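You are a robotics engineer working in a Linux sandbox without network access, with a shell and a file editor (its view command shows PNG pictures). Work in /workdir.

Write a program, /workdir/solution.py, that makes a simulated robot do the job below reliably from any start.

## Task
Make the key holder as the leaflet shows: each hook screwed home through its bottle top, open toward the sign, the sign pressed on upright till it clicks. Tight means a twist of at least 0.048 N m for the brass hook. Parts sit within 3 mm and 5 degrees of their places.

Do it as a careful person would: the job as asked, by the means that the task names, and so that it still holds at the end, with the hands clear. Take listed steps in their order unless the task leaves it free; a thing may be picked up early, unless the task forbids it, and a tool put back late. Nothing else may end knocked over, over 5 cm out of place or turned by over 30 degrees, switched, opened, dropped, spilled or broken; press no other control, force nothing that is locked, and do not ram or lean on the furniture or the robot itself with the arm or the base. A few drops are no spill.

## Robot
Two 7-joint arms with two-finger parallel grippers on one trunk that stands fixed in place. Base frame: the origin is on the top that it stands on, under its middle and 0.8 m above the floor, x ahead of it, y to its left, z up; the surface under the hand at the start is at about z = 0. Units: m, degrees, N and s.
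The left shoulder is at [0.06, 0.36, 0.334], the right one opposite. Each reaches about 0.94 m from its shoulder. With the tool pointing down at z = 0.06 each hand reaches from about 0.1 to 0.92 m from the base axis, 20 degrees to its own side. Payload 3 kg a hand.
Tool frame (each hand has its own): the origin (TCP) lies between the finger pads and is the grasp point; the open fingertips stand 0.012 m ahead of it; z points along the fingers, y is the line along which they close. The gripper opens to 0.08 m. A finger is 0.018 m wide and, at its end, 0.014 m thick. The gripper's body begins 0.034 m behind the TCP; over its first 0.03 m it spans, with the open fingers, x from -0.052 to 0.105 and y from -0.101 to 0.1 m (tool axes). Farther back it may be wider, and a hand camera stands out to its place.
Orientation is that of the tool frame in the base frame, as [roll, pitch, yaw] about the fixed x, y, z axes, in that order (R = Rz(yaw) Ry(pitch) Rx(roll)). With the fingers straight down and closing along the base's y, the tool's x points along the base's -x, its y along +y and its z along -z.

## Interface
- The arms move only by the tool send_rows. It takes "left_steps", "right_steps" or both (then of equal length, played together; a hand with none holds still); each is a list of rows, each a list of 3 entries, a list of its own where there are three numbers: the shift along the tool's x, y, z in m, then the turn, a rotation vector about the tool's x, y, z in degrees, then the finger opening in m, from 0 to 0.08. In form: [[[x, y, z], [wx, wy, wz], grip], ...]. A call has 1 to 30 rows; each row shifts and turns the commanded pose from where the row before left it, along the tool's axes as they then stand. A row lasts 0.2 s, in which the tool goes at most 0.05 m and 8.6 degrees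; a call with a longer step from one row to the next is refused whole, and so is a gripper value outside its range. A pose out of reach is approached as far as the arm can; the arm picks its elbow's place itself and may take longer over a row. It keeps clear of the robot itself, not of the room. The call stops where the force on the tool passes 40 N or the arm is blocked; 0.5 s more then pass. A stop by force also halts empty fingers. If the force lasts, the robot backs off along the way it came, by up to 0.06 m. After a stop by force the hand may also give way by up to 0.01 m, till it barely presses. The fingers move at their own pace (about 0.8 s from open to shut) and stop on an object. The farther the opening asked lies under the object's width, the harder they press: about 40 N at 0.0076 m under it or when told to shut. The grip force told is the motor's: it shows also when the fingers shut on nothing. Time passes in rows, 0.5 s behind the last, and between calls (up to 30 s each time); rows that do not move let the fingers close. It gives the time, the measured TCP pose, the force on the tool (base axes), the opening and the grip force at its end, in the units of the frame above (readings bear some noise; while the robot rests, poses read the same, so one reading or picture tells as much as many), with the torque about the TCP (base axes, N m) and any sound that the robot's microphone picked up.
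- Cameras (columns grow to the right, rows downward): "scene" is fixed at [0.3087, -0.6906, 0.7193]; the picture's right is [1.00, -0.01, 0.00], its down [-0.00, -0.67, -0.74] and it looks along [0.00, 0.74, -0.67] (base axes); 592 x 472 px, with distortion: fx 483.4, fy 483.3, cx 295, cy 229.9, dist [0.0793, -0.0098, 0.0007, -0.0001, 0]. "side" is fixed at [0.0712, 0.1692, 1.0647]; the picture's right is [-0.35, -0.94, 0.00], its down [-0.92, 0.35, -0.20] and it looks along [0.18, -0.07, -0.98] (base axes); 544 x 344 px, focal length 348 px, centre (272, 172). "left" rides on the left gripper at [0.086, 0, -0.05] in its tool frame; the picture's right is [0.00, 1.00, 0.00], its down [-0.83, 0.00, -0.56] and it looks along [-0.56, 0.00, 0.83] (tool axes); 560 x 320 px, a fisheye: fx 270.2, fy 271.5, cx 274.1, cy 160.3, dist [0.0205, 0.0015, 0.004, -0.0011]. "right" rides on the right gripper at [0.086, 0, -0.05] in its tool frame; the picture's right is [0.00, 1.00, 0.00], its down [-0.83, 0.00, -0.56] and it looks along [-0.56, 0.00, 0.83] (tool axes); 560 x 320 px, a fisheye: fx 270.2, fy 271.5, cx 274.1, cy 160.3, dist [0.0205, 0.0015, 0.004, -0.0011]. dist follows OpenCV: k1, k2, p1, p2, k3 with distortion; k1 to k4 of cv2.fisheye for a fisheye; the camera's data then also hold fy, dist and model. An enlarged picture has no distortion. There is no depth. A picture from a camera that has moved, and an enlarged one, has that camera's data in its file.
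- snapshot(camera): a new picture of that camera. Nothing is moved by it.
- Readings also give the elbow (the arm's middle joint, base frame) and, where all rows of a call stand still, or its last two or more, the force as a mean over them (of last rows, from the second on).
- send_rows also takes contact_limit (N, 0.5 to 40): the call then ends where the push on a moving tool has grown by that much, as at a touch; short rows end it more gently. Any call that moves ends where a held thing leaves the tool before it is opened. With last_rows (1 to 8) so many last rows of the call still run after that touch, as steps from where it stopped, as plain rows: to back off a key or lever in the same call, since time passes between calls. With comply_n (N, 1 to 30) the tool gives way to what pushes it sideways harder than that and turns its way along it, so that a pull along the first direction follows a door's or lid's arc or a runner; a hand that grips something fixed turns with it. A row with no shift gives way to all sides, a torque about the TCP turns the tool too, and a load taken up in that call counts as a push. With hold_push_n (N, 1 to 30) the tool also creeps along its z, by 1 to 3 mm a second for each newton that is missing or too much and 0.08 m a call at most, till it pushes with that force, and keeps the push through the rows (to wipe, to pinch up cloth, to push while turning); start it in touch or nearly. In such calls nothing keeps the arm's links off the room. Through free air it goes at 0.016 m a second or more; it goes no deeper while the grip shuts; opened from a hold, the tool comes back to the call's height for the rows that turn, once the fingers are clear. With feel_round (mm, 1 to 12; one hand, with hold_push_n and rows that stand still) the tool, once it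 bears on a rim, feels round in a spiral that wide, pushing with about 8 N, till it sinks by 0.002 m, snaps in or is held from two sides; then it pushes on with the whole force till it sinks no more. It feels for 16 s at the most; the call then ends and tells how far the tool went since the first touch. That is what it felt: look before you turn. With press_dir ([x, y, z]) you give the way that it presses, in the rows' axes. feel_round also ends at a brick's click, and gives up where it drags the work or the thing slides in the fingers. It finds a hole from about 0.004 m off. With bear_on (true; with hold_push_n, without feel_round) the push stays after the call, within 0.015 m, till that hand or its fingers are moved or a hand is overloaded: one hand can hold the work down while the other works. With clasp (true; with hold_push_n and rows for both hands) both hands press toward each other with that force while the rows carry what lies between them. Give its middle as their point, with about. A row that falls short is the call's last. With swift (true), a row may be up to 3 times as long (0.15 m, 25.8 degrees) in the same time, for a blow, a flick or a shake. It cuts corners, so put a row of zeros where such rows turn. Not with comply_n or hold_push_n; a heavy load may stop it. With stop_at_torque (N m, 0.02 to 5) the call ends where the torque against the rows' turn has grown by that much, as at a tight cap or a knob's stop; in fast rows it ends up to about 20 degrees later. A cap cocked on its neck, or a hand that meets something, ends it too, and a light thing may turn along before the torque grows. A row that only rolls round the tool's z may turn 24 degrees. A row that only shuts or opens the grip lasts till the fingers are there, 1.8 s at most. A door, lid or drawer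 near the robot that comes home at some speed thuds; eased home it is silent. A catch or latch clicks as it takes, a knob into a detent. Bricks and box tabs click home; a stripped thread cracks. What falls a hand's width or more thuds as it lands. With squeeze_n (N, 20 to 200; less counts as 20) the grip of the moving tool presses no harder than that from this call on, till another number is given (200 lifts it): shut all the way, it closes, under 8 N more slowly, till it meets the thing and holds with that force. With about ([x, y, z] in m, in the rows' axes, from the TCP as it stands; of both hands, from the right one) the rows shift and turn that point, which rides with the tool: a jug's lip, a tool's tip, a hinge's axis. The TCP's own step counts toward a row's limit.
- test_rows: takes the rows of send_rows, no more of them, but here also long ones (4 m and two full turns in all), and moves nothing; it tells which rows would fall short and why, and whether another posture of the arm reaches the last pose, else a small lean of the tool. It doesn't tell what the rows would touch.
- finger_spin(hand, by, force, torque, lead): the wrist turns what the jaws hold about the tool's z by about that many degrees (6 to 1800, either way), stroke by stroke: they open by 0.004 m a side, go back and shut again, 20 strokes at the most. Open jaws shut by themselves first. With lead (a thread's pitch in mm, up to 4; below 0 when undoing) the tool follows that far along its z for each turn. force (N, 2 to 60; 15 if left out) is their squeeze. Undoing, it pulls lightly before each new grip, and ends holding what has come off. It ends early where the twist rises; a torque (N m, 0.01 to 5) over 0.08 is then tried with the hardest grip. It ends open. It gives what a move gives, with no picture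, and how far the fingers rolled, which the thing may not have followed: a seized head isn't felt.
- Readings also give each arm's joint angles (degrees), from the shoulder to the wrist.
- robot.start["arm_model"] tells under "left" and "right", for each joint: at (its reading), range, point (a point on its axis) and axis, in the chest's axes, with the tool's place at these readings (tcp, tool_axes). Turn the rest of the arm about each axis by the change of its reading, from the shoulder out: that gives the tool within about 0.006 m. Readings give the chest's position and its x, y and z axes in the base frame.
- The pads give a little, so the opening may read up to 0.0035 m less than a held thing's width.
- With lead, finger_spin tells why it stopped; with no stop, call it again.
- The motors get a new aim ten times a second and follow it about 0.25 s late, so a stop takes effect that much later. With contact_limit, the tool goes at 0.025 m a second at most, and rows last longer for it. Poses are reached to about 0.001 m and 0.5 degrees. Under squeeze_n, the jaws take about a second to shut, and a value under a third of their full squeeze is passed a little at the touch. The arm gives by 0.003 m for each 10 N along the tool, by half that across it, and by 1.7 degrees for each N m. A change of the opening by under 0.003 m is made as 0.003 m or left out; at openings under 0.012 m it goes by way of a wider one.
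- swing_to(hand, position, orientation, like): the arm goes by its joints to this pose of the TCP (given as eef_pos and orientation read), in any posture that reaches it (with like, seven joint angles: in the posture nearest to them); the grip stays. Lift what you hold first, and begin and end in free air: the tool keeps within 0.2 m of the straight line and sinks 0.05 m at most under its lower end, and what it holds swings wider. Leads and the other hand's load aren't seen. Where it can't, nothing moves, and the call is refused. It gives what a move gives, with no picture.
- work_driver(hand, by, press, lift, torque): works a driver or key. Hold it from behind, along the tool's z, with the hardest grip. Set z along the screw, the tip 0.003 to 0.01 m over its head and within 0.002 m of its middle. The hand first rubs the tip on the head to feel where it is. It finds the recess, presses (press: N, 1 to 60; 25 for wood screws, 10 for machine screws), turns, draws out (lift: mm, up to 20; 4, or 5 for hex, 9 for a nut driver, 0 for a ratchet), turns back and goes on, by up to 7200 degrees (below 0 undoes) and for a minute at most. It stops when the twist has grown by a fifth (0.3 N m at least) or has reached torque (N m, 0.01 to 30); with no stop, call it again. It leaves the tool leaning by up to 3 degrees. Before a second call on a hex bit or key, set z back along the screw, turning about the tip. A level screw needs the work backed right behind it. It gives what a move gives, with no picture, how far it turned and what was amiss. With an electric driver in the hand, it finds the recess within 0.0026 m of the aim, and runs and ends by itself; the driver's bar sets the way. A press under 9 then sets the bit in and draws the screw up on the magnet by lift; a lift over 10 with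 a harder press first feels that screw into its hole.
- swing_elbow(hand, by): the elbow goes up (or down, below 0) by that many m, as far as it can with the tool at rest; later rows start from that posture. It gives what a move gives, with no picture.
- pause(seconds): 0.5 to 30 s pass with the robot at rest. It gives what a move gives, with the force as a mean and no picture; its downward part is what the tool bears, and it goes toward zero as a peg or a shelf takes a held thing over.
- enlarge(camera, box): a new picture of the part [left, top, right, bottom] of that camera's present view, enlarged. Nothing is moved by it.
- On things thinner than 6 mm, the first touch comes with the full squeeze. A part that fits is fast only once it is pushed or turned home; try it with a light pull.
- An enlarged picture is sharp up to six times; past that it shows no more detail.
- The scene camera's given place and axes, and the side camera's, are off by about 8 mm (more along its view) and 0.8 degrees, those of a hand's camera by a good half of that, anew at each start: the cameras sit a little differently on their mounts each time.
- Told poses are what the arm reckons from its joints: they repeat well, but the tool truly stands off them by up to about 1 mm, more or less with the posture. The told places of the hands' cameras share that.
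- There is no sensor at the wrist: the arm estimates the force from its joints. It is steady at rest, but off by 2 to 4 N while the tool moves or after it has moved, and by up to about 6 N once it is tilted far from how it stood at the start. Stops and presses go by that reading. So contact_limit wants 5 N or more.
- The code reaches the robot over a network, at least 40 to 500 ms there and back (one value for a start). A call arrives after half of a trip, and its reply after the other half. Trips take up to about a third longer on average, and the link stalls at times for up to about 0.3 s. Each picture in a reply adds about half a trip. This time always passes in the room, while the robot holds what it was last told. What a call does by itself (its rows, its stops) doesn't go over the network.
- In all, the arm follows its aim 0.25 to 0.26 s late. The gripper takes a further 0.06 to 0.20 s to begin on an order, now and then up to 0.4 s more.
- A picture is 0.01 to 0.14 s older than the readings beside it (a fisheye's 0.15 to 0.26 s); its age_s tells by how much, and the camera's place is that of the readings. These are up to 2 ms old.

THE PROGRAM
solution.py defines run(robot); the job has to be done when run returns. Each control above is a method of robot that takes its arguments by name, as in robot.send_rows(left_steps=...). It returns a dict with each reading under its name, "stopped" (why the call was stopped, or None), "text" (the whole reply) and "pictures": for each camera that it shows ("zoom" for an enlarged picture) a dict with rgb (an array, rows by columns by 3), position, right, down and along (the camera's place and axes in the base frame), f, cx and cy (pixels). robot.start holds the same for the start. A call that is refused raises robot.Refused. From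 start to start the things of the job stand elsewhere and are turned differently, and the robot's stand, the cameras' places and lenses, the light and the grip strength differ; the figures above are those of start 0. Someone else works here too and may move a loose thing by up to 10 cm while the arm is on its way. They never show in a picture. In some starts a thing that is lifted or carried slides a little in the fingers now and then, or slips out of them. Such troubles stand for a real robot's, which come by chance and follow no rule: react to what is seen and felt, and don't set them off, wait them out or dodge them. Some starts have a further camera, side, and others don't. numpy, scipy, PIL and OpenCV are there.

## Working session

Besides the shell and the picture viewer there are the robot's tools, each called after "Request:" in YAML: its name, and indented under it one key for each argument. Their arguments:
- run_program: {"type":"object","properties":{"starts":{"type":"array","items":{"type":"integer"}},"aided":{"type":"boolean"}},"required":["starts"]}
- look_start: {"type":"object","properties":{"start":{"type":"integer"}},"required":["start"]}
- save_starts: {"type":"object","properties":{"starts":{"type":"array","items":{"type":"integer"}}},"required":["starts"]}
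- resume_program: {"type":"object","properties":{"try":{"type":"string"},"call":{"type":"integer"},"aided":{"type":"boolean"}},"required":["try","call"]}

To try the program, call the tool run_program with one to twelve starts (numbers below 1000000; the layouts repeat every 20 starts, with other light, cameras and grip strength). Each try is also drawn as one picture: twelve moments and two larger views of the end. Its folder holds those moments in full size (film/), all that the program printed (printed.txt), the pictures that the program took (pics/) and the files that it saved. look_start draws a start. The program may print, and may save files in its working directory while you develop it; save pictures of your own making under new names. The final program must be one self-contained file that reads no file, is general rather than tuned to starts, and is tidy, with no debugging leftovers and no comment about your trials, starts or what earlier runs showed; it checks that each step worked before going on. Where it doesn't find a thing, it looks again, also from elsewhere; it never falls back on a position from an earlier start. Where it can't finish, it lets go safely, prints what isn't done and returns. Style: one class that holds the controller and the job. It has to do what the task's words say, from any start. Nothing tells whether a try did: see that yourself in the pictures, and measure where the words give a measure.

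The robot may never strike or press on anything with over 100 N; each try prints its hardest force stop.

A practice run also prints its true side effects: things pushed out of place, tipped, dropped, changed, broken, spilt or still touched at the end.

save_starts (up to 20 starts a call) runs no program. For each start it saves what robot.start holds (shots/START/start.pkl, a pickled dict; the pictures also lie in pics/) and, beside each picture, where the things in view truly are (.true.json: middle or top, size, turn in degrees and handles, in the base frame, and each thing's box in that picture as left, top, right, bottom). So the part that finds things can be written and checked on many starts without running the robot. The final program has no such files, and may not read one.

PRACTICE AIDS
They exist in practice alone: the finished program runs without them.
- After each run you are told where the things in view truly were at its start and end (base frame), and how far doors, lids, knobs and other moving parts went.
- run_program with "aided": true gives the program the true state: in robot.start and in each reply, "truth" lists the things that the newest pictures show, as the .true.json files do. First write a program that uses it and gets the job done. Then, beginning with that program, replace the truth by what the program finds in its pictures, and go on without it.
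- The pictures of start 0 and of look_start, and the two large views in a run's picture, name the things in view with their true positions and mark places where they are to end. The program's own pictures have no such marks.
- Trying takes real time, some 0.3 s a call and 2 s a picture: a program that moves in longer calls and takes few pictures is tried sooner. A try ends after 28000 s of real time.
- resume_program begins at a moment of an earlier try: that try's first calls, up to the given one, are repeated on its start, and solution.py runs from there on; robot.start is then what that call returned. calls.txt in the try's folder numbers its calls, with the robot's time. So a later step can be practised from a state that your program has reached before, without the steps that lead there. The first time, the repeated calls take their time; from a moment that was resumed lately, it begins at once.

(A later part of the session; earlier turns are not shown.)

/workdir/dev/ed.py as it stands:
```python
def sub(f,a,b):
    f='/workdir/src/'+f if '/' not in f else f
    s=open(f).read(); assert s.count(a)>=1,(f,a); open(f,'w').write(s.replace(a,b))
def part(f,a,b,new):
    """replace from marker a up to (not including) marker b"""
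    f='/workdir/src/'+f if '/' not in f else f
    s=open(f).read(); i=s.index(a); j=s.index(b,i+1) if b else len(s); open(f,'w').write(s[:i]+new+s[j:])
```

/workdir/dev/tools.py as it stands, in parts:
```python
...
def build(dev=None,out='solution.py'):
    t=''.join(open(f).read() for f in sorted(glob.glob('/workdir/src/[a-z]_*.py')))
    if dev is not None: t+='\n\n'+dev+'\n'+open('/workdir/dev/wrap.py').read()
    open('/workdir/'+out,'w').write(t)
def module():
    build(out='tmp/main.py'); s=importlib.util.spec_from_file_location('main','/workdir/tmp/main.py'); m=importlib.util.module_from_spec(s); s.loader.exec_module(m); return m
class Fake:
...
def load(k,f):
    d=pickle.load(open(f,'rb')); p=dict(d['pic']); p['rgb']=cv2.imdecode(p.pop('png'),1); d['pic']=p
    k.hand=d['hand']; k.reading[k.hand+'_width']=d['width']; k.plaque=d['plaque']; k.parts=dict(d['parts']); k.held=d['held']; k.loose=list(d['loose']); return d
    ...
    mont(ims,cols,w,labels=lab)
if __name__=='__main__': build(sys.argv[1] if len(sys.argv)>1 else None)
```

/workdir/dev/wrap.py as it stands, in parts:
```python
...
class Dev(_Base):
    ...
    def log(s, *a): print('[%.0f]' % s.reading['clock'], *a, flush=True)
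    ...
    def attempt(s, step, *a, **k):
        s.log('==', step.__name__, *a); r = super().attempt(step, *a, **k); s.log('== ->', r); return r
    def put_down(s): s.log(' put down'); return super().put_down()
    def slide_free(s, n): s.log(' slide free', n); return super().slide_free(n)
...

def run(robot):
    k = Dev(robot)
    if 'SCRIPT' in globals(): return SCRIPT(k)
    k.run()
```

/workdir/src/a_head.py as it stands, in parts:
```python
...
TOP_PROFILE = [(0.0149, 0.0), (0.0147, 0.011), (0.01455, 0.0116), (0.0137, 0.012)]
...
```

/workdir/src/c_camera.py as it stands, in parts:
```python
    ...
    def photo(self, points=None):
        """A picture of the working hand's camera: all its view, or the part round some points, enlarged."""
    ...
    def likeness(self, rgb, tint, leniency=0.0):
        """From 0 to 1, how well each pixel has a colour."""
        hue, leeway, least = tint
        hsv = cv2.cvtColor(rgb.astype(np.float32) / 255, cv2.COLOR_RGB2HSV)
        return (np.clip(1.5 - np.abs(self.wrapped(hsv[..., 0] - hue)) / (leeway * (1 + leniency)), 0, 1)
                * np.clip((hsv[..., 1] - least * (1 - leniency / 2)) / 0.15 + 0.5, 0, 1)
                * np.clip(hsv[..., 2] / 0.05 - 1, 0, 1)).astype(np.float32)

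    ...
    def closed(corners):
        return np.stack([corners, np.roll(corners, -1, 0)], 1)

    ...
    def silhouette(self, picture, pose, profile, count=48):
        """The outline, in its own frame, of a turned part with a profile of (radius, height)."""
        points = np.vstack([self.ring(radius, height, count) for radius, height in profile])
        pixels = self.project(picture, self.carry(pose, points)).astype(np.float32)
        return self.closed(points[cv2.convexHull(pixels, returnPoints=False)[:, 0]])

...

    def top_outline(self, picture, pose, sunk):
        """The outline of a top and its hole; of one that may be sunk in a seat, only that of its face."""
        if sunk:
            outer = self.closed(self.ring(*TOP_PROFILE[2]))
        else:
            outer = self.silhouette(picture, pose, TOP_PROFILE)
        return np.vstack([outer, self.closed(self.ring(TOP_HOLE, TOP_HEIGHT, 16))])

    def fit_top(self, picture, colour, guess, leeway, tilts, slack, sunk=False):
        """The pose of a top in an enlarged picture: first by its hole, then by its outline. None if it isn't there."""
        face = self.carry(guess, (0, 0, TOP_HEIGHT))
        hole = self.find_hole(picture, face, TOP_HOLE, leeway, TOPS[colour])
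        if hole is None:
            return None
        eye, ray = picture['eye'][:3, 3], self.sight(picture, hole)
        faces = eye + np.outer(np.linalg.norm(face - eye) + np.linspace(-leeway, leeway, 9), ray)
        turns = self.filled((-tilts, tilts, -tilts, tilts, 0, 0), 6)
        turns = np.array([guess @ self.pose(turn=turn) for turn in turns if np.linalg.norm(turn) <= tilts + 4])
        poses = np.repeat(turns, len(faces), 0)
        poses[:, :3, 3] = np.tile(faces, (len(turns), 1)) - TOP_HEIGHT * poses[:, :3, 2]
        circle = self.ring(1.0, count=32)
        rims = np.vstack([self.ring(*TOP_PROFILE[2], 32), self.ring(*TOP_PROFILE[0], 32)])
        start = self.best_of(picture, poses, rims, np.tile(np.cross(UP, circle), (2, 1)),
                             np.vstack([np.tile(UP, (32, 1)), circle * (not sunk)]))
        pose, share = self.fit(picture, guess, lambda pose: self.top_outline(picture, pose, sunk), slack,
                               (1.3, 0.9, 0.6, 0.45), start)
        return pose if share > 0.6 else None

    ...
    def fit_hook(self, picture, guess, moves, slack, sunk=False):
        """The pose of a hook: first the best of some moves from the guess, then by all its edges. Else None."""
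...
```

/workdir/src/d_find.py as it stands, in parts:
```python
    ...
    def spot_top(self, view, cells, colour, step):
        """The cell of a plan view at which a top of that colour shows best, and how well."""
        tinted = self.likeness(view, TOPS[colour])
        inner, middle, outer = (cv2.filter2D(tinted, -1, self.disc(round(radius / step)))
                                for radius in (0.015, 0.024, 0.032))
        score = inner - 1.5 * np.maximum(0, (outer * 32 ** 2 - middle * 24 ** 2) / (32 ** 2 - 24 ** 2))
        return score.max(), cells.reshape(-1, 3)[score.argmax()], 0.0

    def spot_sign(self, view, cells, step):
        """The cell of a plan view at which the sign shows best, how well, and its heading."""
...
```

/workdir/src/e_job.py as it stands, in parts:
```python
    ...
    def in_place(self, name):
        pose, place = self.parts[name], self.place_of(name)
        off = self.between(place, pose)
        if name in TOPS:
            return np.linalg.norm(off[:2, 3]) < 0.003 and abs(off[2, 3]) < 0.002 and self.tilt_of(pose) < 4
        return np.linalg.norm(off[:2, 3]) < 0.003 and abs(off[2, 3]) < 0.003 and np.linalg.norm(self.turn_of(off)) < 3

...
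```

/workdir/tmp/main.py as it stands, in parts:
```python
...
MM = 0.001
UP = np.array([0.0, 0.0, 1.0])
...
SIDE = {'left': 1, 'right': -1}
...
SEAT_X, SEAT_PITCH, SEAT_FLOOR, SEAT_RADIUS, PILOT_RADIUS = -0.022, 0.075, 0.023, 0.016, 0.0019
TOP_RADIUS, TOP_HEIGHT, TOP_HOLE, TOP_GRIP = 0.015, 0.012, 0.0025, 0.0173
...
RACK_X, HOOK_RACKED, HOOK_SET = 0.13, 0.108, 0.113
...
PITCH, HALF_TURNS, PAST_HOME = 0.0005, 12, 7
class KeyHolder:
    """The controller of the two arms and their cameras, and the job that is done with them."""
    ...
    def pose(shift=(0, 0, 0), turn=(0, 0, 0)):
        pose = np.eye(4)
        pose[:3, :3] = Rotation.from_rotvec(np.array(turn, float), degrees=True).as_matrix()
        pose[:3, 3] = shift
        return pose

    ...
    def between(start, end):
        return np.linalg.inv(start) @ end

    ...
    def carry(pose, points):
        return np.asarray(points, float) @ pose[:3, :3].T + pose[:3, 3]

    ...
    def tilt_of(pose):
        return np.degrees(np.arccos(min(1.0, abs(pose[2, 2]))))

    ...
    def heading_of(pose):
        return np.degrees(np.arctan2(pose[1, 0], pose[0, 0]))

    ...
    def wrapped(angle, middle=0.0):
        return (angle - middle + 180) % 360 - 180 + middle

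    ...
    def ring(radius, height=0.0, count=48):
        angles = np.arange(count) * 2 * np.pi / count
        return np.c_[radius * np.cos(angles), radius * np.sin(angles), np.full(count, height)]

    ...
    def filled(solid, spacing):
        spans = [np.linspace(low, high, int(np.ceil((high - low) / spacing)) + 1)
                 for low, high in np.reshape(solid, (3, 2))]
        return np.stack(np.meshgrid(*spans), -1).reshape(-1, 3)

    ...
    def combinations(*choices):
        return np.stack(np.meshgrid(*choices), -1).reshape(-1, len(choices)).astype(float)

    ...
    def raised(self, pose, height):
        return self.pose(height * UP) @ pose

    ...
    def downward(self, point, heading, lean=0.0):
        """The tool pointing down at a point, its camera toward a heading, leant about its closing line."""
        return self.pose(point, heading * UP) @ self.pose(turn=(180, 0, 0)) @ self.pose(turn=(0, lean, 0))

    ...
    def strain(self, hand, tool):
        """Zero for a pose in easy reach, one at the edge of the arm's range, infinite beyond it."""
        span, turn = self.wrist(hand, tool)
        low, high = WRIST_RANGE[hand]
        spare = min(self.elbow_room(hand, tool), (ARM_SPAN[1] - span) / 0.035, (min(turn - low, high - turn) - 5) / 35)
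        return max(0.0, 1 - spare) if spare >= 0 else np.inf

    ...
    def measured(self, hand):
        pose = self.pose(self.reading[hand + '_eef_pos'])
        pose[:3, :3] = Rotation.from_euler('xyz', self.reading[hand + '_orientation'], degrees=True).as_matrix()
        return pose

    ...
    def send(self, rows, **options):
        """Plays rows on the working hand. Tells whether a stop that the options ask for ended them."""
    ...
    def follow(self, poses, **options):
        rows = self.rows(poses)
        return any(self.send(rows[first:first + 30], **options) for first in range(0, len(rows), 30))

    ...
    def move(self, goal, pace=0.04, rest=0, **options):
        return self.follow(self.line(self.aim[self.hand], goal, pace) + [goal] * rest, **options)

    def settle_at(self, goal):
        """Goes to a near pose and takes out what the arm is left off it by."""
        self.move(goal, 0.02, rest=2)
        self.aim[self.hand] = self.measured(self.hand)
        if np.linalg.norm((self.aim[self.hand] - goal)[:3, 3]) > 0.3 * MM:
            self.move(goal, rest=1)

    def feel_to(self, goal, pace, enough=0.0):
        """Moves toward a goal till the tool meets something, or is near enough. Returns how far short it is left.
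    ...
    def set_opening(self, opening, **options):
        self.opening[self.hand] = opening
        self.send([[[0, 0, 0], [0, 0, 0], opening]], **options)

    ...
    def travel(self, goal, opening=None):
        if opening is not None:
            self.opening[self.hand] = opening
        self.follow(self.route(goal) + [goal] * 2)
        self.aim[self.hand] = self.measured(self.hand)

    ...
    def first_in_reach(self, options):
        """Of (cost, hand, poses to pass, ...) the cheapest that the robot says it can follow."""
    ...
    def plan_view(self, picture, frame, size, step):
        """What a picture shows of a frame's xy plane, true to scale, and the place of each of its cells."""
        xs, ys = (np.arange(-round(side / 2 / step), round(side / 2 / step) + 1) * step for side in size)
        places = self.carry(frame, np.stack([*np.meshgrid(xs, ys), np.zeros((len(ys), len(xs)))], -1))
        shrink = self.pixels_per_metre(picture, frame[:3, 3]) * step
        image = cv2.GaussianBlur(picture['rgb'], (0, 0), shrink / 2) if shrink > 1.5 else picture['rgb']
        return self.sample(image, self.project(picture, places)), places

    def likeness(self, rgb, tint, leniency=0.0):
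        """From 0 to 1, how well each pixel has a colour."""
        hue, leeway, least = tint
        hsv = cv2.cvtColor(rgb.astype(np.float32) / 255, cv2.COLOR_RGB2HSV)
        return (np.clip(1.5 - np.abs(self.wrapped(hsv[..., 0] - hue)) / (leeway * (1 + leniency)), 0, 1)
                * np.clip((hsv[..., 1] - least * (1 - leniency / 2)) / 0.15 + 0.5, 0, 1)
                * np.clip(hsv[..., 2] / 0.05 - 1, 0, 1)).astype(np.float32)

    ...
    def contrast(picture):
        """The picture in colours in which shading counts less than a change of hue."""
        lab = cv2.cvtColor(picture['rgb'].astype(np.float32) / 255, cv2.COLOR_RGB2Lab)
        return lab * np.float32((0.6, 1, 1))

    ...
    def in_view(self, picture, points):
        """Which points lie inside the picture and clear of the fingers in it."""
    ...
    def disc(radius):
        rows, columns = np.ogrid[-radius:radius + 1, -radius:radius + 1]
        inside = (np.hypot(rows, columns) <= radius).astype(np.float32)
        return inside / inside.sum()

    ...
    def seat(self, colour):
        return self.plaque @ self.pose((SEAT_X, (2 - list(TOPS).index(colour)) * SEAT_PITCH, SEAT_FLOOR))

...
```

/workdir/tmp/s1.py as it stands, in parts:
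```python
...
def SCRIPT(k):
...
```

View /workdir/tmp/a.png

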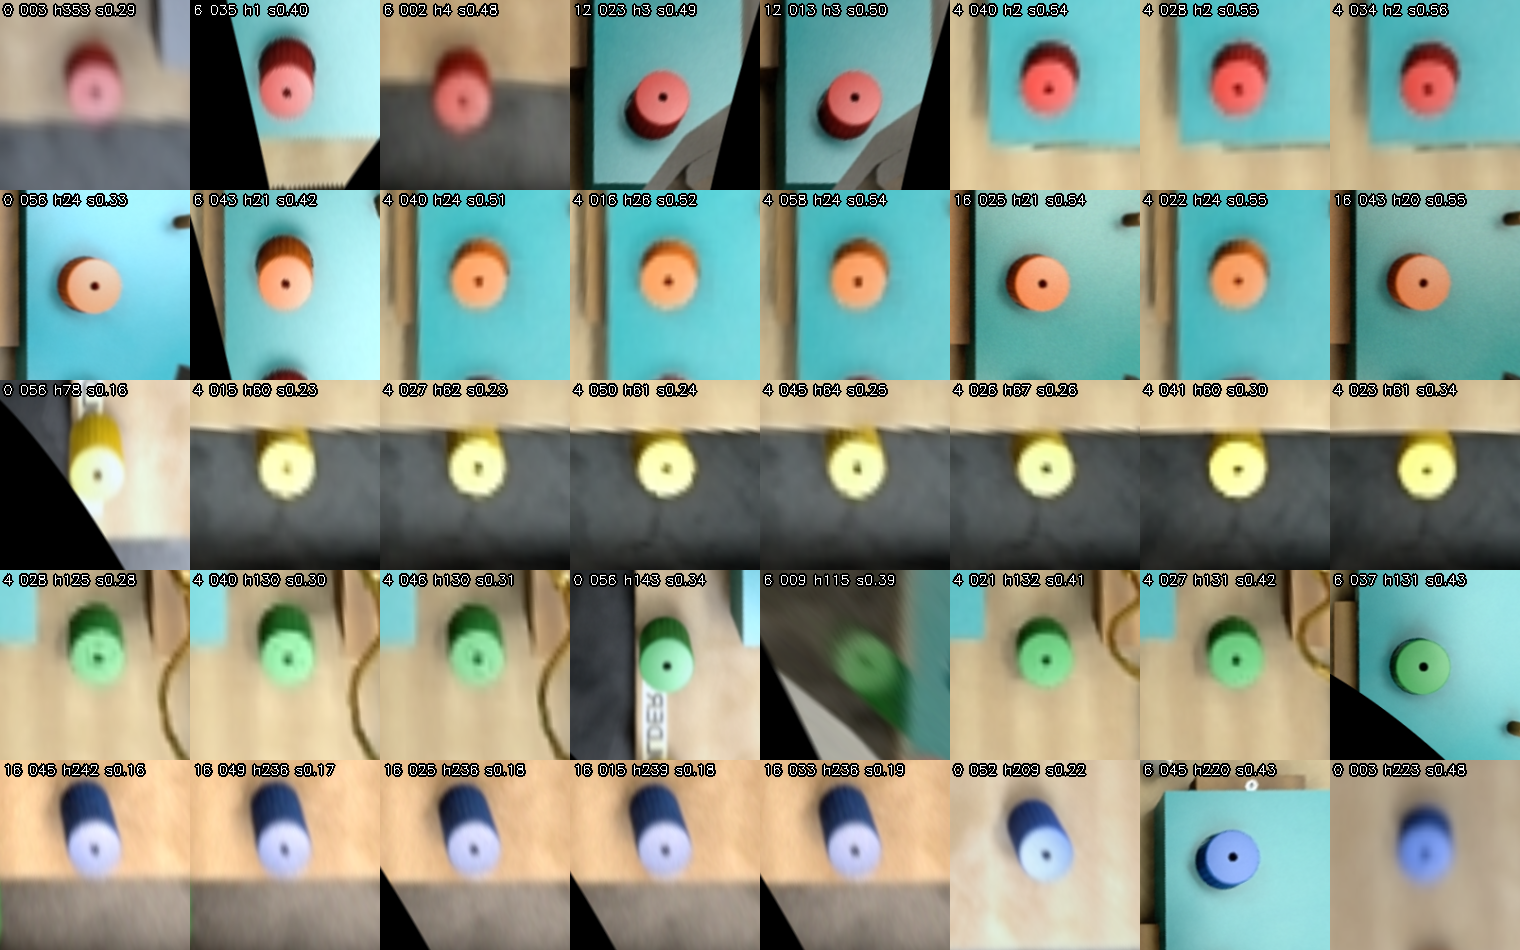

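```bash
cd /workdir && cat > tmp/e1.py <<'E'
import sys; sys.path.insert(0,'/workdir/dev')
from ed import *
part('a_head.py',"# The leaflet's order of the tops","SEAT_X,",'''# The leaflet's order of the tops, with each one's hue, the leeway of that hue and its least saturation.
TOPS = {'red': (0, 11, 0.25), 'orange': (22, 7, 0.4), 'yellow': (57, 15, 0.2),
        'green': (126, 22, 0.18), 'blue': (224, 20, 0.15)}
TEAL = (178, 16, 0.25)
''')
part('d_find.py',"    def spot_top(","    def spot_sign(",'''    def spot_top(self, view, cells, colour, step):
        """How well a plan view shows a round patch of a top's colour that stands out all round, and at which cell."""
        patch = cv2.filter2D(view.astype(np.float32), -1, self.disc(round(0.012 / step)))
        tinted = cv2.filter2D(self.likeness(view, TOPS[colour]), -1, self.disc(round(0.013 / step)))
        inside, smooth = self.contrast({'rgb': patch}), cv2.GaussianBlur(self.contrast({'rgb': view}), (0, 0), 1)
        steps = [np.linalg.norm(np.roll(smooth, np.round(shift[:2]).astype(int), (0, 1)) - inside, axis=2)
                 for shift in self.ring(0.025 / step, count=16)]
        score = tinted * self.likeness(patch, TOPS[colour]) * np.tanh(np.sort(steps, 0)[1:5].mean(0) / 25)
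        return score.max(), cells.reshape(-1, 3)[score.argmax()], 0.0

''')
E
python3 tmp/e1.py; cat > tmp/t10.py <<'E'
import sys; sys.path.insert(0,'/workdir/dev')
from tools import *
m=module(); k=m.KeyHolder(Fake())
import collections,time
R=collections.defaultdict(list); F=collections.defaultdict(list)
files=sorted(glob.glob('/workdir/runs/0*/d*_wide.pkl'))
if len(sys.argv)>1: files=[f for f in files if f.split('/')[-2][:3]>=sys.argv[1]]
for f in files:
    try: d=load(k,f)
    except Exception as e: continue
    if not d.get('truth'): continue
    p=d['pic']
    if 'eye' not in p: continue
    step=0.002
    view,cells=k.plan_view(p,k.plaque@k.pose((0.025,0,0.018)),(0.44,0.9),step); eye=p['eye'][:3,3]
    view[np.linalg.norm(cells-eye,axis=2)>2.4*eye[2]]=0
    for c in m.TOPS:
        T=[t for t in d['truth'] if 'drilled %s top'%c in t['name'] and 'centre' in t]
        if not T: continue
        t=T[0]; C=np.array(t['centre']); Cp=eye+(C-eye)*(eye[2]-0.018)/(eye[2]-C[2])
        vis=k.in_view(p,k.ring(0.016,0,8)+C).all() and np.linalg.norm(C-eye)<2.2*eye[2]
        s,pt,_=k.spot_top(view,cells,c,step); e=np.linalg.norm((pt-Cp)[:2])
        tag=f.split('/')[-2]+' '+f.split('/')[-1][1:4]
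        if e>0.02: F[c].append((round(float(s),2),tag,np.round(pt[:2],2).tolist(),vis))
        if vis: R[c].append((round(float(s),2) if e<0.02 else 0,tag,round(e*1e3,1)))
for c in m.TOPS:
    print(c,len(R[c]),'low',sorted(R[c])[:5],'pct',np.percentile([r[0] for r in R[c]],[10,50]),'err',np.percentile([r[2] for r in R[c]],[50,90]))
    print('   false',sorted(F[c],reverse=True)[:4])
E
time python3 tmp/t10.py; grep -n "" runs/020_start6/calls.txt | tail -32 | cut -c1-110
```

```text
red 92 low [(0.67, '016_start0 003', np.float64(5.7)), (0.81, '020_start16 002', np.float64(5.6)), (0.85, '020_start6 002', np.float64(7.0)), (0.94, '020_start16 049', np.float64(4.6)), (0.95, '016_start0 002', np.float64(2.0))] pct [0.96 1.  ] err [1.8  5.19]
   false [(0.0, '020_start6 059', [0.11, -0.49], np.False_), (0.0, '020_start6 055', [0.11, -0.49], np.False_), (0.0, '020_start6 053', [0.11, -0.49], np.False_), (0.0, '020_start6 049', [0.11, -0.49], np.False_)]
orange 120 low [(0.44, '016_start0 056', np.float64(6.9)), (0.53, '016_start0 052', np.float64(7.6)), (0.65, '020_start4 047', np.float64(2.9)), (0.66, '020_start4 041', np.float64(2.8)), (0.68, '020_start6 002', np.float64(12.2))] pct [0.869 0.96 ] err [1.75 3.93]
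   false [(0.1, '020_start16 003', [0.43, 0.35], np.False_), (0.04, '020_start6 045', [0.41, 0.03], np.False_), (0.03, '020_start4 003', [0.21, 0.2], np.False_), (0.02, '020_start6 041', [0.41, -0.02], np.False_)]
yellow 88 low [(0.37, '020_start16 055', np.float64(2.0)), (0.38, '020_start16 021', np.float64(1.4)), (0.38, '020_start16 039', np.float64(2.4)), (0.38, '020_start16 051', np.float64(2.1)), (0.39, '020_start16 015', np.float64(2.4))] pct [0.4  0.82] err [3.7 5.8]
   false [(0.32, '020_start6 033', [0.54, -0.13], np.False_), (0.24, '020_start6 041', [0.23, -0.2], np.False_), (0.24, '020_start6 037', [0.23, -0.2], np.False_), (0.23, '020_start4 009', [0.36, 0.13], np.False_)]
green 70 low [(0.75, '016_start0 056', np.float64(3.1)), (0.81, '020_start4 013', np.float64(4.2)), (0.86, '020_start6 041', np.float64(3.0)), (0.87, '020_start12 007', np.float64(3.6)), (0.88, '020_start16 002', np.float64(6.9))] pct [0.89 0.94] err [2.45 5.  ]
   false [(0.34, '020_start16 009', [0.24, -0.16], np.False_), (0.13, '020_start16 025', [0.24, 0.14], np.False_), (0.12, '020_start16 037', [0.24, 0.14], np.False_), (0.12, '020_start16 033', [0.24, 0.14], np.False_)]
blue 108 low [(0.84, '020_start6 013', np.float64(8.2)), (0.86, '020_start16 043', np.float64(11.0)), (0.87, '020_start16 013', np.float64(9.1)), (0.87, '020_start16 021', np.float64(9.1)), (0.87, '020_start16 031', np.float64(9.1))] pct [0.88 0.98] err [2.9 9.6]
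   false [(0.0, '020_start6 059', [0.47, -0.11], np.False_), (0.0, '020_start6 055', [0.48, -0.28], np.False_), (0.0, '020_start6 025', [0.11, -0.49], np.False_), (0.0, '020_start6 021', [0.11, -0.49], np.False_)]
227:227 371.4 s send_rows
228:228 371.8 s snapshot
229:229 372.3 s enlarge
230:230 374.0 s send_rows
231:231 375.7 s send_rows
232:232 376.9 s send_rows
233:233 380.2 s send_rows
234:234 382.8 s send_rows
235:235 384.4 s send_rows
236:236 384.8 s snapshot
237:237 385.5 s test_rows
238:238 389.2 s send_rows
239:239 390.6 s send_rows
240:240 392.5 s send_rows
241:241 393.7 s send_rows
242:242 396.0 s send_rows
243:243 397.2 s send_rows
244:244 398.5 s send_rows
245:245 399.8 s send_rows
246:246 401.0 s send_rows
247:247 402.6 s send_rows
248:248 407.9 s send_rows
249:249 408.3 s test_rows
250:250 414.2 s send_rows
251:251 414.6 s enlarge
252:252 416.4 s send_rows
253:253 417.6 s send_rows
254:254 419.5 s send_rows
255:255 420.7 s send_rows
256:256 423.4 s send_rows
257:257 425.6 s send_rows
258:258 426.0 s enlarge
real	0m44.023s
user	0m42.995s
sys	0m2.599s
```

```bash
cd /workdir && cat > tmp/e1.py <<'E'
import sys; sys.path.insert(0,'/workdir/dev')
from ed import *
sub('c_camera.py',"""        hsv = cv2.cvtColor(rgb.astype(np.float32) / 255, cv2.COLOR_RGB2HSV)
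        return (np.clip(1.5 - np.abs(self.wrapped(hsv[..., 0] - hue)) / (leeway * (1 + leniency)), 0, 1)
""","""        hsv = cv2.cvtColor(rgb.astype(np.float32) / 255, cv2.COLOR_RGB2HSV)
        leeway = leeway * (1 + leniency) * (0.6 + 0.8 * hsv[..., 1])
        return (np.clip(1.5 - np.abs(self.wrapped(hsv[..., 0] - hue)) / leeway, 0, 1)
""")
sub('a_head.py',"'yellow': (57, 15, 0.2)","'yellow': (56, 15, 0.2)")
sub('a_head.py',"'green': (126, 22, 0.18)","'green': (126, 19, 0.18)")
E
python3 tmp/e1.py; python3 tmp/t10.py | sed 's/np.float64//g; s/np.False_/F/g; s/_start/s/g'
cat > tmp/t11.py <<'E'
import sys; sys.path.insert(0,'/workdir/dev')
from tools import *
m=module(); 
# sunk-top outline variants
class K(m.KeyHolder):
    var=0
    def fit(s,*a,**k):
        r=super().fit(*a,**k); s.share=r[1]; s.last=r[0]; return r
    def top_outline(s,picture,pose,sunk):
        if not sunk or s.var==0: return super().top_outline(picture,pose,sunk)
        prof=[(0.01485,0.004)]+m.TOP_PROFILE[1:]
        o=s.silhouette(picture,pose,prof)
        if s.var==2: o=o[o[...,2].max(1)>0.005]
        if s.var==3: o=np.vstack([o[o[...,2].max(1)>0.005],s.closed(s.ring(*m.TOP_PROFILE[2]))[[ (s.carry(np.linalg.inv(pose),picture['eye'][:3,3])[:2]@p[:2])>0.0149**2*1.5 for p in s.ring(*m.TOP_PROFILE[2])]]])
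        return np.vstack([o,s.closed(s.ring(m.TOP_HOLE,m.TOP_HEIGHT,16))])
k=K(Fake()); R={v:[] for v in range(4)}
for f in sorted(glob.glob('/workdir/runs/020*/d*_top.pkl')):
    d=load(k,f); a=d['args']
    if not (d['kw'].get('sunk') or (len(a)>4 and a[4])): continue
    t=[t for t in d['truth'] if 'drilled %s top'%d['colour'] in t['name'] and 'centre' in t]
    if not t: continue
    for v in R:
        k.var=v; k.fit_top(d['pic'],d['colour'],*a,**d['kw']); r=k.last
        R[v].append((*(k.carry(r,(0,0,0.006))-t[0]['centre'])*1e3,k.tilt_of(r),k.share))
for v in R: A=np.array(R[v]); print(v,len(A),'mean',A.mean(0).round(2),'sd',A.std(0).round(2),'maxtilt %.1f minshare %.2f'%(A[:,3].max(),A[:,4].min()))
E
python3 tmp/t11.py
```

```text
red 92 low [(0.65, '016s0 003', (5.7)), (0.86, '020s6 002', (7.0)), (0.94, '020s16 049', (4.6)), (0.95, '016s0 002', (3.9)), (0.95, '016s0 050', (3.0))] pct [0.96 1.  ] err [1.8  5.19]
   false [(0.02, '020s16 009', [0.17, 0.04], F), (0.01, '020s12 025', [0.18, 0.31], F), (0.01, '016s0 046', [0.34, 0.37], F), (0.01, '016s0 042', [0.34, 0.37], F)]
orange 120 low [(0.44, '016s0 056', (6.9)), (0.53, '016s0 052', (7.6)), (0.68, '020s6 002', (12.2)), (0.71, '020s16 009', (3.6)), (0.81, '020s4 047', (2.9))] pct [0.869 0.97 ] err [1.7  3.81]
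   false [(0.1, '020s6 045', [0.41, 0.03], F), (0.09, '020s16 003', [0.43, 0.35], F), (0.06, '020s6 055', [0.41, -0.22], F), (0.06, '020s6 041', [0.41, -0.02], F)]
yellow 88 low [(0.51, '020s4 056', (5.8)), (0.55, '020s4 044', (7.7)), (0.56, '020s4 026', (5.8)), (0.56, '020s4 039', (5.0)), (0.57, '020s4 033', (6.9))] pct [0.604 0.865] err [3.9  6.73]
   false [(0.32, '020s6 033', [0.54, -0.13], F), (0.24, '020s6 037', [0.45, -0.31], F), (0.23, '020s6 041', [0.23, -0.2], F), (0.18, '020s4 009', [0.25, 0.16], F)]
green 70 low [(0.65, '016s0 056', (5.1)), (0.78, '020s4 013', (4.2)), (0.81, '020s16 002', (6.9)), (0.86, '020s6 041', (3.0)), (0.87, '020s12 007', (3.6))] pct [0.88 0.94] err [2.45 4.53]
   false [(0.28, '020s16 009', [0.24, -0.16], F), (0.12, '020s16 033', [0.24, 0.14], F), (0.12, '020s16 025', [0.24, 0.14], F), (0.11, '020s16 039', [0.24, 0.14], F)]
blue 108 low [(0.84, '020s6 013', (8.2)), (0.85, '020s16 043', (10.8)), (0.86, '020s16 021', (9.1)), (0.86, '020s16 031', (9.1)), (0.87, '016s0 052', (7.9))] pct [0.88 0.98] err [2.9 9.6]
   false [(0.0, '020s6 059', [0.11, -0.49], F), (0.0, '020s6 055', [0.11, -0.49], F), (0.0, '020s6 025', [0.11, -0.49], F), (0.0, '020s6 021', [0.11, -0.49], F)]
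0 33 mean [-0.48 -0.03  0.57  0.83  0.91] sd [0.51 0.8  0.63 0.34 0.07] maxtilt 1.8 minshare 0.58
1 33 mean [-0.32  0.09  0.42  1.69  0.83] sd [0.66 0.97 0.65 1.58 0.09] maxtilt 7.0 minshare 0.55
2 33 mean [-0.31  0.03 -0.01  0.48  0.96] sd [0.42 0.7  0.54 0.23 0.03] maxtilt 1.3 minshare 0.83
3 33 mean [-0.35  0.01  0.13  0.64  0.89] sd [0.41 0.72 0.52 0.24 0.06] maxtilt 1.3 minshare 0.64
```

```bash
cd /workdir && cat > tmp/e1.py <<'E'
import sys; sys.path.insert(0,'/workdir/dev')
from ed import *
part('c_camera.py',"    def top_outline(","    def fit_top(",'''    def top_outline(self, picture, pose, sunk):
        """The outline of a top and its hole; of one that may be sunk in a seat, without its foot."""
        outer = self.silhouette(picture, pose, TOP_PROFILE)
        if sunk:
            outer = outer[outer[..., 2].min(1) > TOP_HEIGHT / 2]
        return np.vstack([outer, self.closed(self.ring(TOP_HOLE, TOP_HEIGHT, 16))])

''')
sub('e_job.py',"return np.linalg.norm(off[:2, 3]) < 0.003 and abs(off[2, 3]) < 0.002 and self.tilt_of(pose) < 4","return np.linalg.norm(off[:2, 3]) < 0.006 and abs(off[2, 3]) < 0.003 and self.tilt_of(pose) < 3.5")
sub('e_job.py',"return np.linalg.norm(off[:2, 3]) < 0.003 and abs(off[2, 3]) < 0.003 and","return np.linalg.norm(off[:2, 3]) < 0.005 and abs(off[2, 3]) < 0.003 and")
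E
python3 tmp/e1.py; python3 tmp/t11.py | head -1
cat > src/f_hook.py <<'E'
    # ---- The hooks ----

    def rack_place(self, colour):
        """The frame of a hook in the rack: at the top of its loop, with x the way that it is open."""
        return self.plaque @ self.pose((RACK_X, (2 - list(TOPS).index(colour)) * SEAT_PITCH, HOOK_RACKED))

    def hook_place(self, colour):
        """The frame of a hook that stands in its pilot hole, not yet turned."""
        return self.raised(self.seat(colour), HOOK_SET - SEAT_FLOOR)

    def hook_grip(self, hook, turn):
        """The tool's pose with the fingers either side of the top of a hook's loop."""
        return hook @ self.downward((0, 0, -0.002), turn)

    def turning_hands(self, colour):
        """For each hand that can turn a hook in a top: the cost, the hand and the turn at which its strokes begin."""
        place = self.hook_place(colour)
        ways = []
        for hand in SIDE:
            for turn in (0, 180):
                stroke = [self.hook_grip(place, turn - angle) for angle in range(-PAST_HOME, 200, 23)]
                ways.append((max(self.strain(hand, tool) for tool in stroke), hand, turn))
        return ways

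    def measure_hook(self, name):
        """Looks at an upright hook under the hand. Tells whether it is there, and then notes its pose."""
        guess = self.parts[name]
        picture = self.photo(self.carry(guess, self.filled((-0.03, 0.03, -0.02, 0.02, -0.085, 0.005), 1)))
        shifts = np.arange(-4, 4.1, 0.8)
        pose = self.fit_hook(picture, guess, self.combinations(shifts, shifts, 0, 0, 0, range(-12, 13, 3)),
                             (3, 3, 0.7, 1, 1, 10), sunk=True)
        if pose is not None:
            self.parts[name] = self.pose(pose[:3, 3], self.heading_of(pose) * UP)
        return pose is not None

    def take_hook(self, colour):
        """Lifts a hook out of the rack with a hand that can also turn it. Returns the turn of that hand's grip."""
        name = colour + ' hook'
        grips = [(cost, hand, self.hook_grip(self.parts[name], turn), turn)
                 for cost, hand, turn in self.turning_hands(colour)]
        way = self.first_in_reach([(cost + self.strain(hand, grip), hand, [self.raised(grip, 0.035), grip], turn)
                                   for cost, hand, grip, turn in grips])
        if way is None:
            raise RuntimeError(f'no hand can get at the {name}')
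        self.travel(way[2][0], 0.04)
        if not self.measure_hook(name):
            raise RuntimeError(f"the {name} doesn't show in the rack")
        hook = self.parts[name]
        grip = self.hook_grip(hook, way[3])
        self.opening[self.hand] = 0.02
        self.settle_at(self.raised(grip, 0.018))
        if self.feel_to(grip, 0.004, enough=0.0015) > 0.003:
            self.move(self.raised(grip, 0.035), 0.02)
            raise RuntimeError(f'the fingers met something at the {name}')
        self.grip_hook(name, 40)
        self.held = (name, self.between(self.measured(self.hand), hook), self.width())
        self.move(self.raised(grip, 0.04), 0.005)
        return way[3]

    def grip_hook(self, name, squeeze):
        self.set_opening(0.0, squeeze_n=squeeze)
        if not 0.002 < self.width() < 0.006:
            self.set_opening(0.04)
            self.move(self.raised(self.aim[self.hand], 0.035), 0.02)
            raise RuntimeError(f'the fingers missed the {name}')

    def measure_held_hook(self, also):
        """Finds how the hook lies in the fingers, in a picture that also shows some other points. Returns that."""
        name, in_hand, width = self.held
        guess = self.aim[self.hand] @ in_hand
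        around = self.filled((-0.03, 0.03, -0.01, 0.01, -0.105, 0.0), 1)
        picture = self.photo(np.vstack([self.carry(guess, around), also]))
        moves = self.combinations(0, 0, range(-9, 4, 3), np.arange(-1.5, 1.6, 0.5), np.arange(-18, 18.1, 0.6), 0)
        hook = self.fit_hook(picture, picture['tool'] @ in_hand, moves, (2, 0.7, 2, 1.5, 6, 1.5))
        if hook is None:
            raise RuntimeError(f"the {name} doesn't show in the fingers")
        self.held = (name, self.between(picture['tool'], hook), width)
        return picture

    def stand_hook(self, place):
        """Lowers the held hook, upright, into the hole under a place. Tells whether it went in."""
        goal = place @ np.linalg.inv(self.held[1])
        self.move(self.raised(goal, 0.032), 0.02)
        self.settle_at(self.raised(goal, 0.024))
        if self.feel_to(self.raised(goal, -0.004), 0.002, enough=0.006) < 0.008:
            return True
        self.move(self.raised(goal, 0.032), 0.005, rest=1)
        return False

    def start_hook(self, colour):
        """Sets the held hook through its top into the pilot hole, open toward the sign, and starts its thread."""
        name, place = self.held[0], self.hook_place(colour)
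        aside = self.plaque @ (0, -0.033 * np.sign(self.between(self.plaque, place)[1, 3] or 1), 0.032, 0)
        for _ in range(4):
            self.travel(self.pose(aside[:3]) @ place @ np.linalg.inv(self.held[1]))
            picture = self.measure_held_hook(self.carry(self.seat(colour), self.ring(0.022, TOP_HEIGHT, 8)))
            top = self.fit_top(picture, colour, self.seat(colour), 0.006, 0, (3, 3, 0.3, 1, 1, 0.01), sunk=True)
            if top is None:
                raise RuntimeError(f"the {colour} top doesn't show in its seat")
            place[:2, 3] = self.carry(top, TOP_HEIGHT * UP)[:2]
            if self.stand_hook(place):
                break
        else:
            raise RuntimeError(f"the {name} doesn't go into its hole")
        tool = self.aim[self.hand]
        self.follow([place @ self.pose(turn=-angle * UP) @ self.between(place, tool)
                     for angle in np.linspace(0, 180 + PAST_HOME, 24)[1:]])
        self.held = None
        self.parts[name] = place

    def screw_home(self, colour, turn):
        """Turns a started hook by half turns till it stops. Tells whether it stopped."""
        name = colour + ' hook'
        end = self.hook_grip(self.raised(self.parts[name], -PITCH / 2), turn - 180 - PAST_HOME)
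        self.set_opening(0.06)
        self.settle_at(end)
        for _ in range(HALF_TURNS + 2):
            self.opening[self.hand] = 0.06
            still = [[0, 0, 0], [0, 0, 0], 0.06]
            self.send([still] + [[[0, 0, 0], [0, 0, -22.5], 0.06]] * 8 + [still] * 2)
            self.grip_hook(name, 20)
            loose = self.width()
            stopped = self.send([[[0, 0, PITCH / 16], [0, 0, 22.5], 0.0]] * 8, stop_at_torque=0.25)
            if stopped or self.width() > loose + 0.5 * MM:
                return True
        return False

    def fix_hook(self, colour):
        """One go at screwing a hook home through a top. Tells whether it is tight and seen to face the sign."""
        name = colour + ' hook'
        turn = self.take_hook(colour)
        self.start_hook(colour)
        tight = self.screw_home(colour, turn)
        self.set_opening(0.04)
        self.parts[name] = self.raised(self.parts[name], -PITCH * HALF_TURNS / 2)
        self.move(self.raised(self.hook_grip(self.parts[name], turn - 180), 0.035), 0.02, rest=2)
        return tight and self.measure_hook(name) and abs(self.heading_of(self.between(self.plaque, self.parts[name]))) < 4

E
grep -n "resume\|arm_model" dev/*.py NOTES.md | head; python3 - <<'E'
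import pickle
d=pickle.load(open('/workdir/runs/020_start6/d060_sign.pkl','rb')); print(d['hand'],d['err'],d['plaque'])
E
```

```text
0 33 mean [-0.35 -0.   -0.05  0.45  0.97] sd [0.44 0.67 0.51 0.27 0.04] maxtilt 1.3 minshare 0.80
left [[ 9.99995535e-01  2.82622266e-03 -9.70927098e-04 -3.49077777e-03]
 [-2.82106355e-03  9.99982111e-01  5.27449099e-03 -3.47421673e-03]
 [ 9.85816615e-04 -5.27172839e-03  9.99985618e-01 -1.03429451e-02]
 [ 0.00000000e+00  0.00000000e+00  0.00000000e+00  1.00000000e+00]] [[ 9.99927785e-01 -1.20176829e-02  0.00000000e+00  2.95182785e-01]
 [ 1.20176829e-02  9.99927785e-01  0.00000000e+00 -3.95848593e-02]
 [ 0.00000000e+00  0.00000000e+00  1.00000000e+00  2.24985733e-04]
 [ 0.00000000e+00  0.00000000e+00  0.00000000e+00  1.00000000e+00]]
```

```bash
cd /workdir && cat > tmp/e1.py <<'E'
import sys; sys.path.insert(0,'/workdir/dev')
from ed import *
W='/workdir/dev/wrap.py'
part(W,"def run(robot):",None,'''class Counted:
    calls = 0
    def __init__(s, robot): s.r = robot; s.start = robot.start; s.Refused = robot.Refused
    def __getattr__(s, n):
        def f(**k):
            Counted.calls += 1
            return getattr(s.r, n)(**k)
        return f

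def run(robot):
    robot = Counted(robot)
    if 'STATE' in globals():
        import base64, zlib
        k = Dev.__new__(Dev); st = pickle.loads(zlib.decompress(base64.b64decode(STATE))); Counted.calls = st.pop('calls'); k.__dict__.update(st); k.robot = robot
        k.reading.update(robot.start); k.survey = lambda: None
    else:
        k = Dev(robot)
    if 'SCRIPT' in globals(): return SCRIPT(k)
    k.run()
''')
sub(W,"""        s.log('==', step.__name__, *a); r =""","""        s.dump(); s.log('==', step.__name__, *a, 'call', Counted.calls); r =""")
sub(W,"    def put_down(s):","""    def dump(s):
        st = {k: v for k, v in s.__dict__.items() if k not in ('robot', 'survey')}; st['calls'] = Counted.calls
        st['reading'] = {k: v for k, v in s.reading.items() if k not in ('pictures', 'arm_model')}
        st['lens'] = {h: {**l, 'rgb': np.zeros_like(l['rgb'])} for h, l in s.lens.items()}
        pickle.dump(st, open('s%04d.pkl' % Counted.calls, 'wb'))
    def put_down(s):""")
T='/workdir/dev/tools.py'
sub(T,"if __name__=='__main__': build(sys.argv[1] if len(sys.argv)>1 else None)","""if __name__=='__main__':
    dev=sys.argv[1] if len(sys.argv)>1 else None
    if len(sys.argv)>2:
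        import base64,zlib
        dev='STATE=%r\\n'%base64.b64encode(zlib.compress(open('/workdir/runs/%s/s%04d.pkl'%(sys.argv[2],int(sys.argv[3])),'rb').read())).decode()+dev
    build(dev)""")
E
python3 tmp/e1.py; cat > tmp/mk.py <<'E'
import sys; sys.path.insert(0,'/workdir/dev')
from tools import *
m=module(); k=m.KeyHolder(Fake(6))
d=load(k,'/workdir/runs/020_start6/d026_top.pkl'); k.mount_error['right']=d['err']
d=load(k,'/workdir/runs/020_start6/d060_sign.pkl'); k.mount_error['left']=d['err']
k.loose=[]; k.parts['sign']=d['res']; k.opening={'left':0.0,'right':0.038}
st={a:v for a,v in k.__dict__.items() if a!='robot'}; st['calls']=247
st['reading']={a:v for a,v in k.reading.items() if a not in('pictures','arm_model')}
st['lens']={h:{**l,'rgb':np.zeros_like(l['rgb'])} for h,l in k.lens.items()}
pickle.dump(st,open('/workdir/runs/020_start6/s0247.pkl','wb'))
E
python3 tmp/mk.py; python3 dev/tools.py "VERBOSE=0; HOOKS=list(TOPS)
def SCRIPT(k):
    k.aim={h:k.measured(h) for h in SIDE}; k.run()" 020_start6 247; ls -la solution.py
```

```text
-rw-r--r-- 1 agent agent 89886 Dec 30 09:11 solution.py
```

Request:
resume_program:
  try: "020_start6"
  call: 247
  aided: true

```text
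start 6: the program ran to its end; ended at 1043 s after 224 calls; force stops 0; side effects: none; picture: runs/021_start6/film.png
truly, at the start (base frame, m): drilled red top middle [0.343, 0.305, 0.015], turned 125.0 degrees; drilled orange top middle [0.434, 0.308, 0.015], turned -129.0 degrees; drilled yellow top middle [0.258, 0.287, 0.015], turned 102.0 degrees; drilled green top middle [0.199, 0.013, 0.015], turned 171.0 degrees; drilled blue top middle [0.208, 0.235, 0.015], turned -81.0 degrees; brass hook middle [0.425, 0.11, 0.061], turned -90.0 degrees; brass hook middle [0.425, 0.035, 0.061], turned -90.0 degrees; brass hook middle [0.425, -0.04, 0.061], turned -90.0 degrees; brass hook middle [0.425, -0.115, 0.061], turned -90.0 degrees; brass hook middle [0.425, -0.19, 0.061], turned -90.0 degrees; white sign middle [0.265, -0.307, 0.016], turned -56.0 degrees; key holder leaflet middle [0.64, 0.099, 0.133], turned -87.0 degrees; silver top board middle [0.36, 0.595, 0.024], turned -88.0 degrees; key holder board middle [0.33, -0.04, 0.017], turned -90.0 degrees; wooden hanger middle [0.668, 0.599, 0.006], turned -88.0 degrees; teal plaque middle [0.295, -0.04, 0.022], turned -90.0 degrees
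truly, at the end (base frame, m): drilled red top middle [0.272, 0.112, 0.029], turned 129.0 degrees; drilled orange top middle [0.273, 0.037, 0.029], turned -128.0 degrees; drilled yellow top middle [0.272, -0.038, 0.029], turned 88.0 degrees; drilled green top middle [0.273, -0.113, 0.029], turned 142.0 degrees; drilled blue top middle [0.273, -0.189, 0.029], turned -59.0 degrees; brass hook middle [0.273, 0.112, 0.063], turned -88.0 degrees; brass hook middle [0.272, 0.037, 0.066], turned 45.0 degrees; brass hook middle [0.273, -0.038, 0.063], turned -88.0 degrees; brass hook middle [0.273, -0.113, 0.065], turned 41.0 degrees; brass hook middle [0.273, -0.188, 0.064], turned -42.0 degrees; white sign middle [0.327, -0.038, 0.034], turned -90.0 degrees; direction switch middle [0.483, -0.559, 0.16], slid to 0.0 (shut 0.0, open 0.008); cordless screwdriver middle [0.488, -0.557, 0.13], turned -28.0 degrees; bit holder middle [0.57, -0.601, 0.189], turned to 0.0 degrees (shut 0.0, open 360.0); screwdriver trigger middle [0.498, -0.562, 0.14], slid to -0.0 (shut 0.0, open 0.008); silver top board middle [0.36, 0.595, 0.024], turned -88.0 degrees
truly, parts that move: direction switch slides from 0 (shut) to 8 (open) mm: 0 at the start, 0 to 0 on the way, 0 at the end; bit holder turns from 0 (shut) to 360 (open) degrees: 0 at the start, 0 to 0 on the way, 0 at the end; screwdriver trigger slides from 0 (shut) to 8 (open) mm: -0 at the start, -0 to -0 on the way, -0 at the end
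0.6 -0.4] F [-0.6, -2.2, 0.8] w 0.0205 Tz 0.13 hd 179.4 
[897]  #18 hook held (array([-0.6,  0.1, -0. ]), array([ 0. , -1.2, -0.8]), 'tip', array([ 276.4, -156.5,   47.5]), 'yaw -0.4') share 0.88 ([0.276, -0.157, 0.097], -90.0, 0)
[897]  #19 top blue held [ 272.1 -187.1   29.1] tilt 0.3 err [-0.9  0.9  0.1] ttilt 0 share 1.00 slid [-2.9  2.8 -0.1]
[906]     l 14 {'contact_limit': 8} at [ 272.1 -188.5  111.2] off [-0.5 -0.8  4.1] F [-0.3, -2.3, -0.3] w 0.0031 Tz 0.02 hd -178.6 stopped in row 14 (left hand): the force on the tool changed by as much as was asked; the commanded pose now lies on the row's line, as far along as the tool got
[926]     l 8 {'stop_at_torque': 0.25} at [ 272.1 -188.1  111. ] off [-0.1 -1.   0.3] F [-1.1, -6.0, -0.6] w 0.0034 Tz 0.08 hd -6.3 
[936]     l 8 {'stop_at_torque': 0.25} at [ 272.4 -188.   111.6] off [ 0.2 -0.9  1.1] F [-2.2, -7.2, 0.7] w 0.0034 Tz 0.05 hd -6.6 
[946]     l 8 {'stop_at_torque': 0.25} at [ 272.6 -187.9  111.7] off [ 0.4 -0.8  1.5] F [-2.8, -5.8, 0.0] w 0.0034 Tz -0.01 hd -6.5 
[957]     l 8 {'stop_at_torque': 0.25} at [ 273.1 -188.   111.4] off [ 0.9 -0.9  1.4] F [-2.9, -7.0, -0.6] w 0.0034 Tz -0.06 hd -6.6 
[968]     l 8 {'stop_at_torque': 0.25} at [ 272.7 -187.9  111.3] off [ 0.5 -0.8  1.6] F [-2.2, -5.4, -0.3] w 0.0034 Tz 0.04 hd -6.4 
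[979]     l 8 {'stop_at_torque': 0.25} at [ 272.8 -188.1  110.9] off [ 0.6 -1.   1.4] F [-2.9, -7.0, -0.1] w 0.0034 Tz 0.09 hd -6.7 
[990]     l 8 {'stop_at_torque': 0.25} at [ 272.9 -188.   111.4] off [ 0.7 -0.9  2.2] F [-3.2, -4.4, 0.4] w 0.0034 Tz -0.21 hd -6.6 
[999]     l 8 {'stop_at_torque': 0.25} at [ 272.9 -187.8  111.4] off [ 0.7 -0.7  2.4] F [-2.6, -8.5, 0.0] w 0.0034 Tz 0.03 hd -6.6 
[1010]     l 8 {'stop_at_torque': 0.25} at [ 272.7 -188.   111.4] off [ 0.5 -0.9  2.7] F [-3.3, -4.4, 0.4] w 0.0034 Tz 0.03 hd -6.3 
[1021]     l 8 {'stop_at_torque': 0.25} at [ 272.7 -188.1  111.3] off [ 0.5 -1.   2.8] F [-1.0, -5.4, 0.5] w 0.0031 Tz 0.07 hd -6.3 
[1032]     l 8 {'stop_at_torque': 0.25} at [ 273.  -188.   111.2] off [ 0.8 -0.9  3. ] F [-1.3, -3.4, -1.0] w 0.0031 Tz -0.09 hd 48.1 stopped in row 7 (left hand): the torque grew by the amount asked; the commanded pose is now the measured one
[1036]  #20 hook  None share 0.34 ([0.273, -0.188, 0.064], -42.0, 0)
[1036] == -> False
[1036] == <lambda> call 470
[1043] == -> True
Not done: the hook on the orange top is not screwed home; the hook on the green top is not screwed home; the hook on the blue top is not screwed home
```

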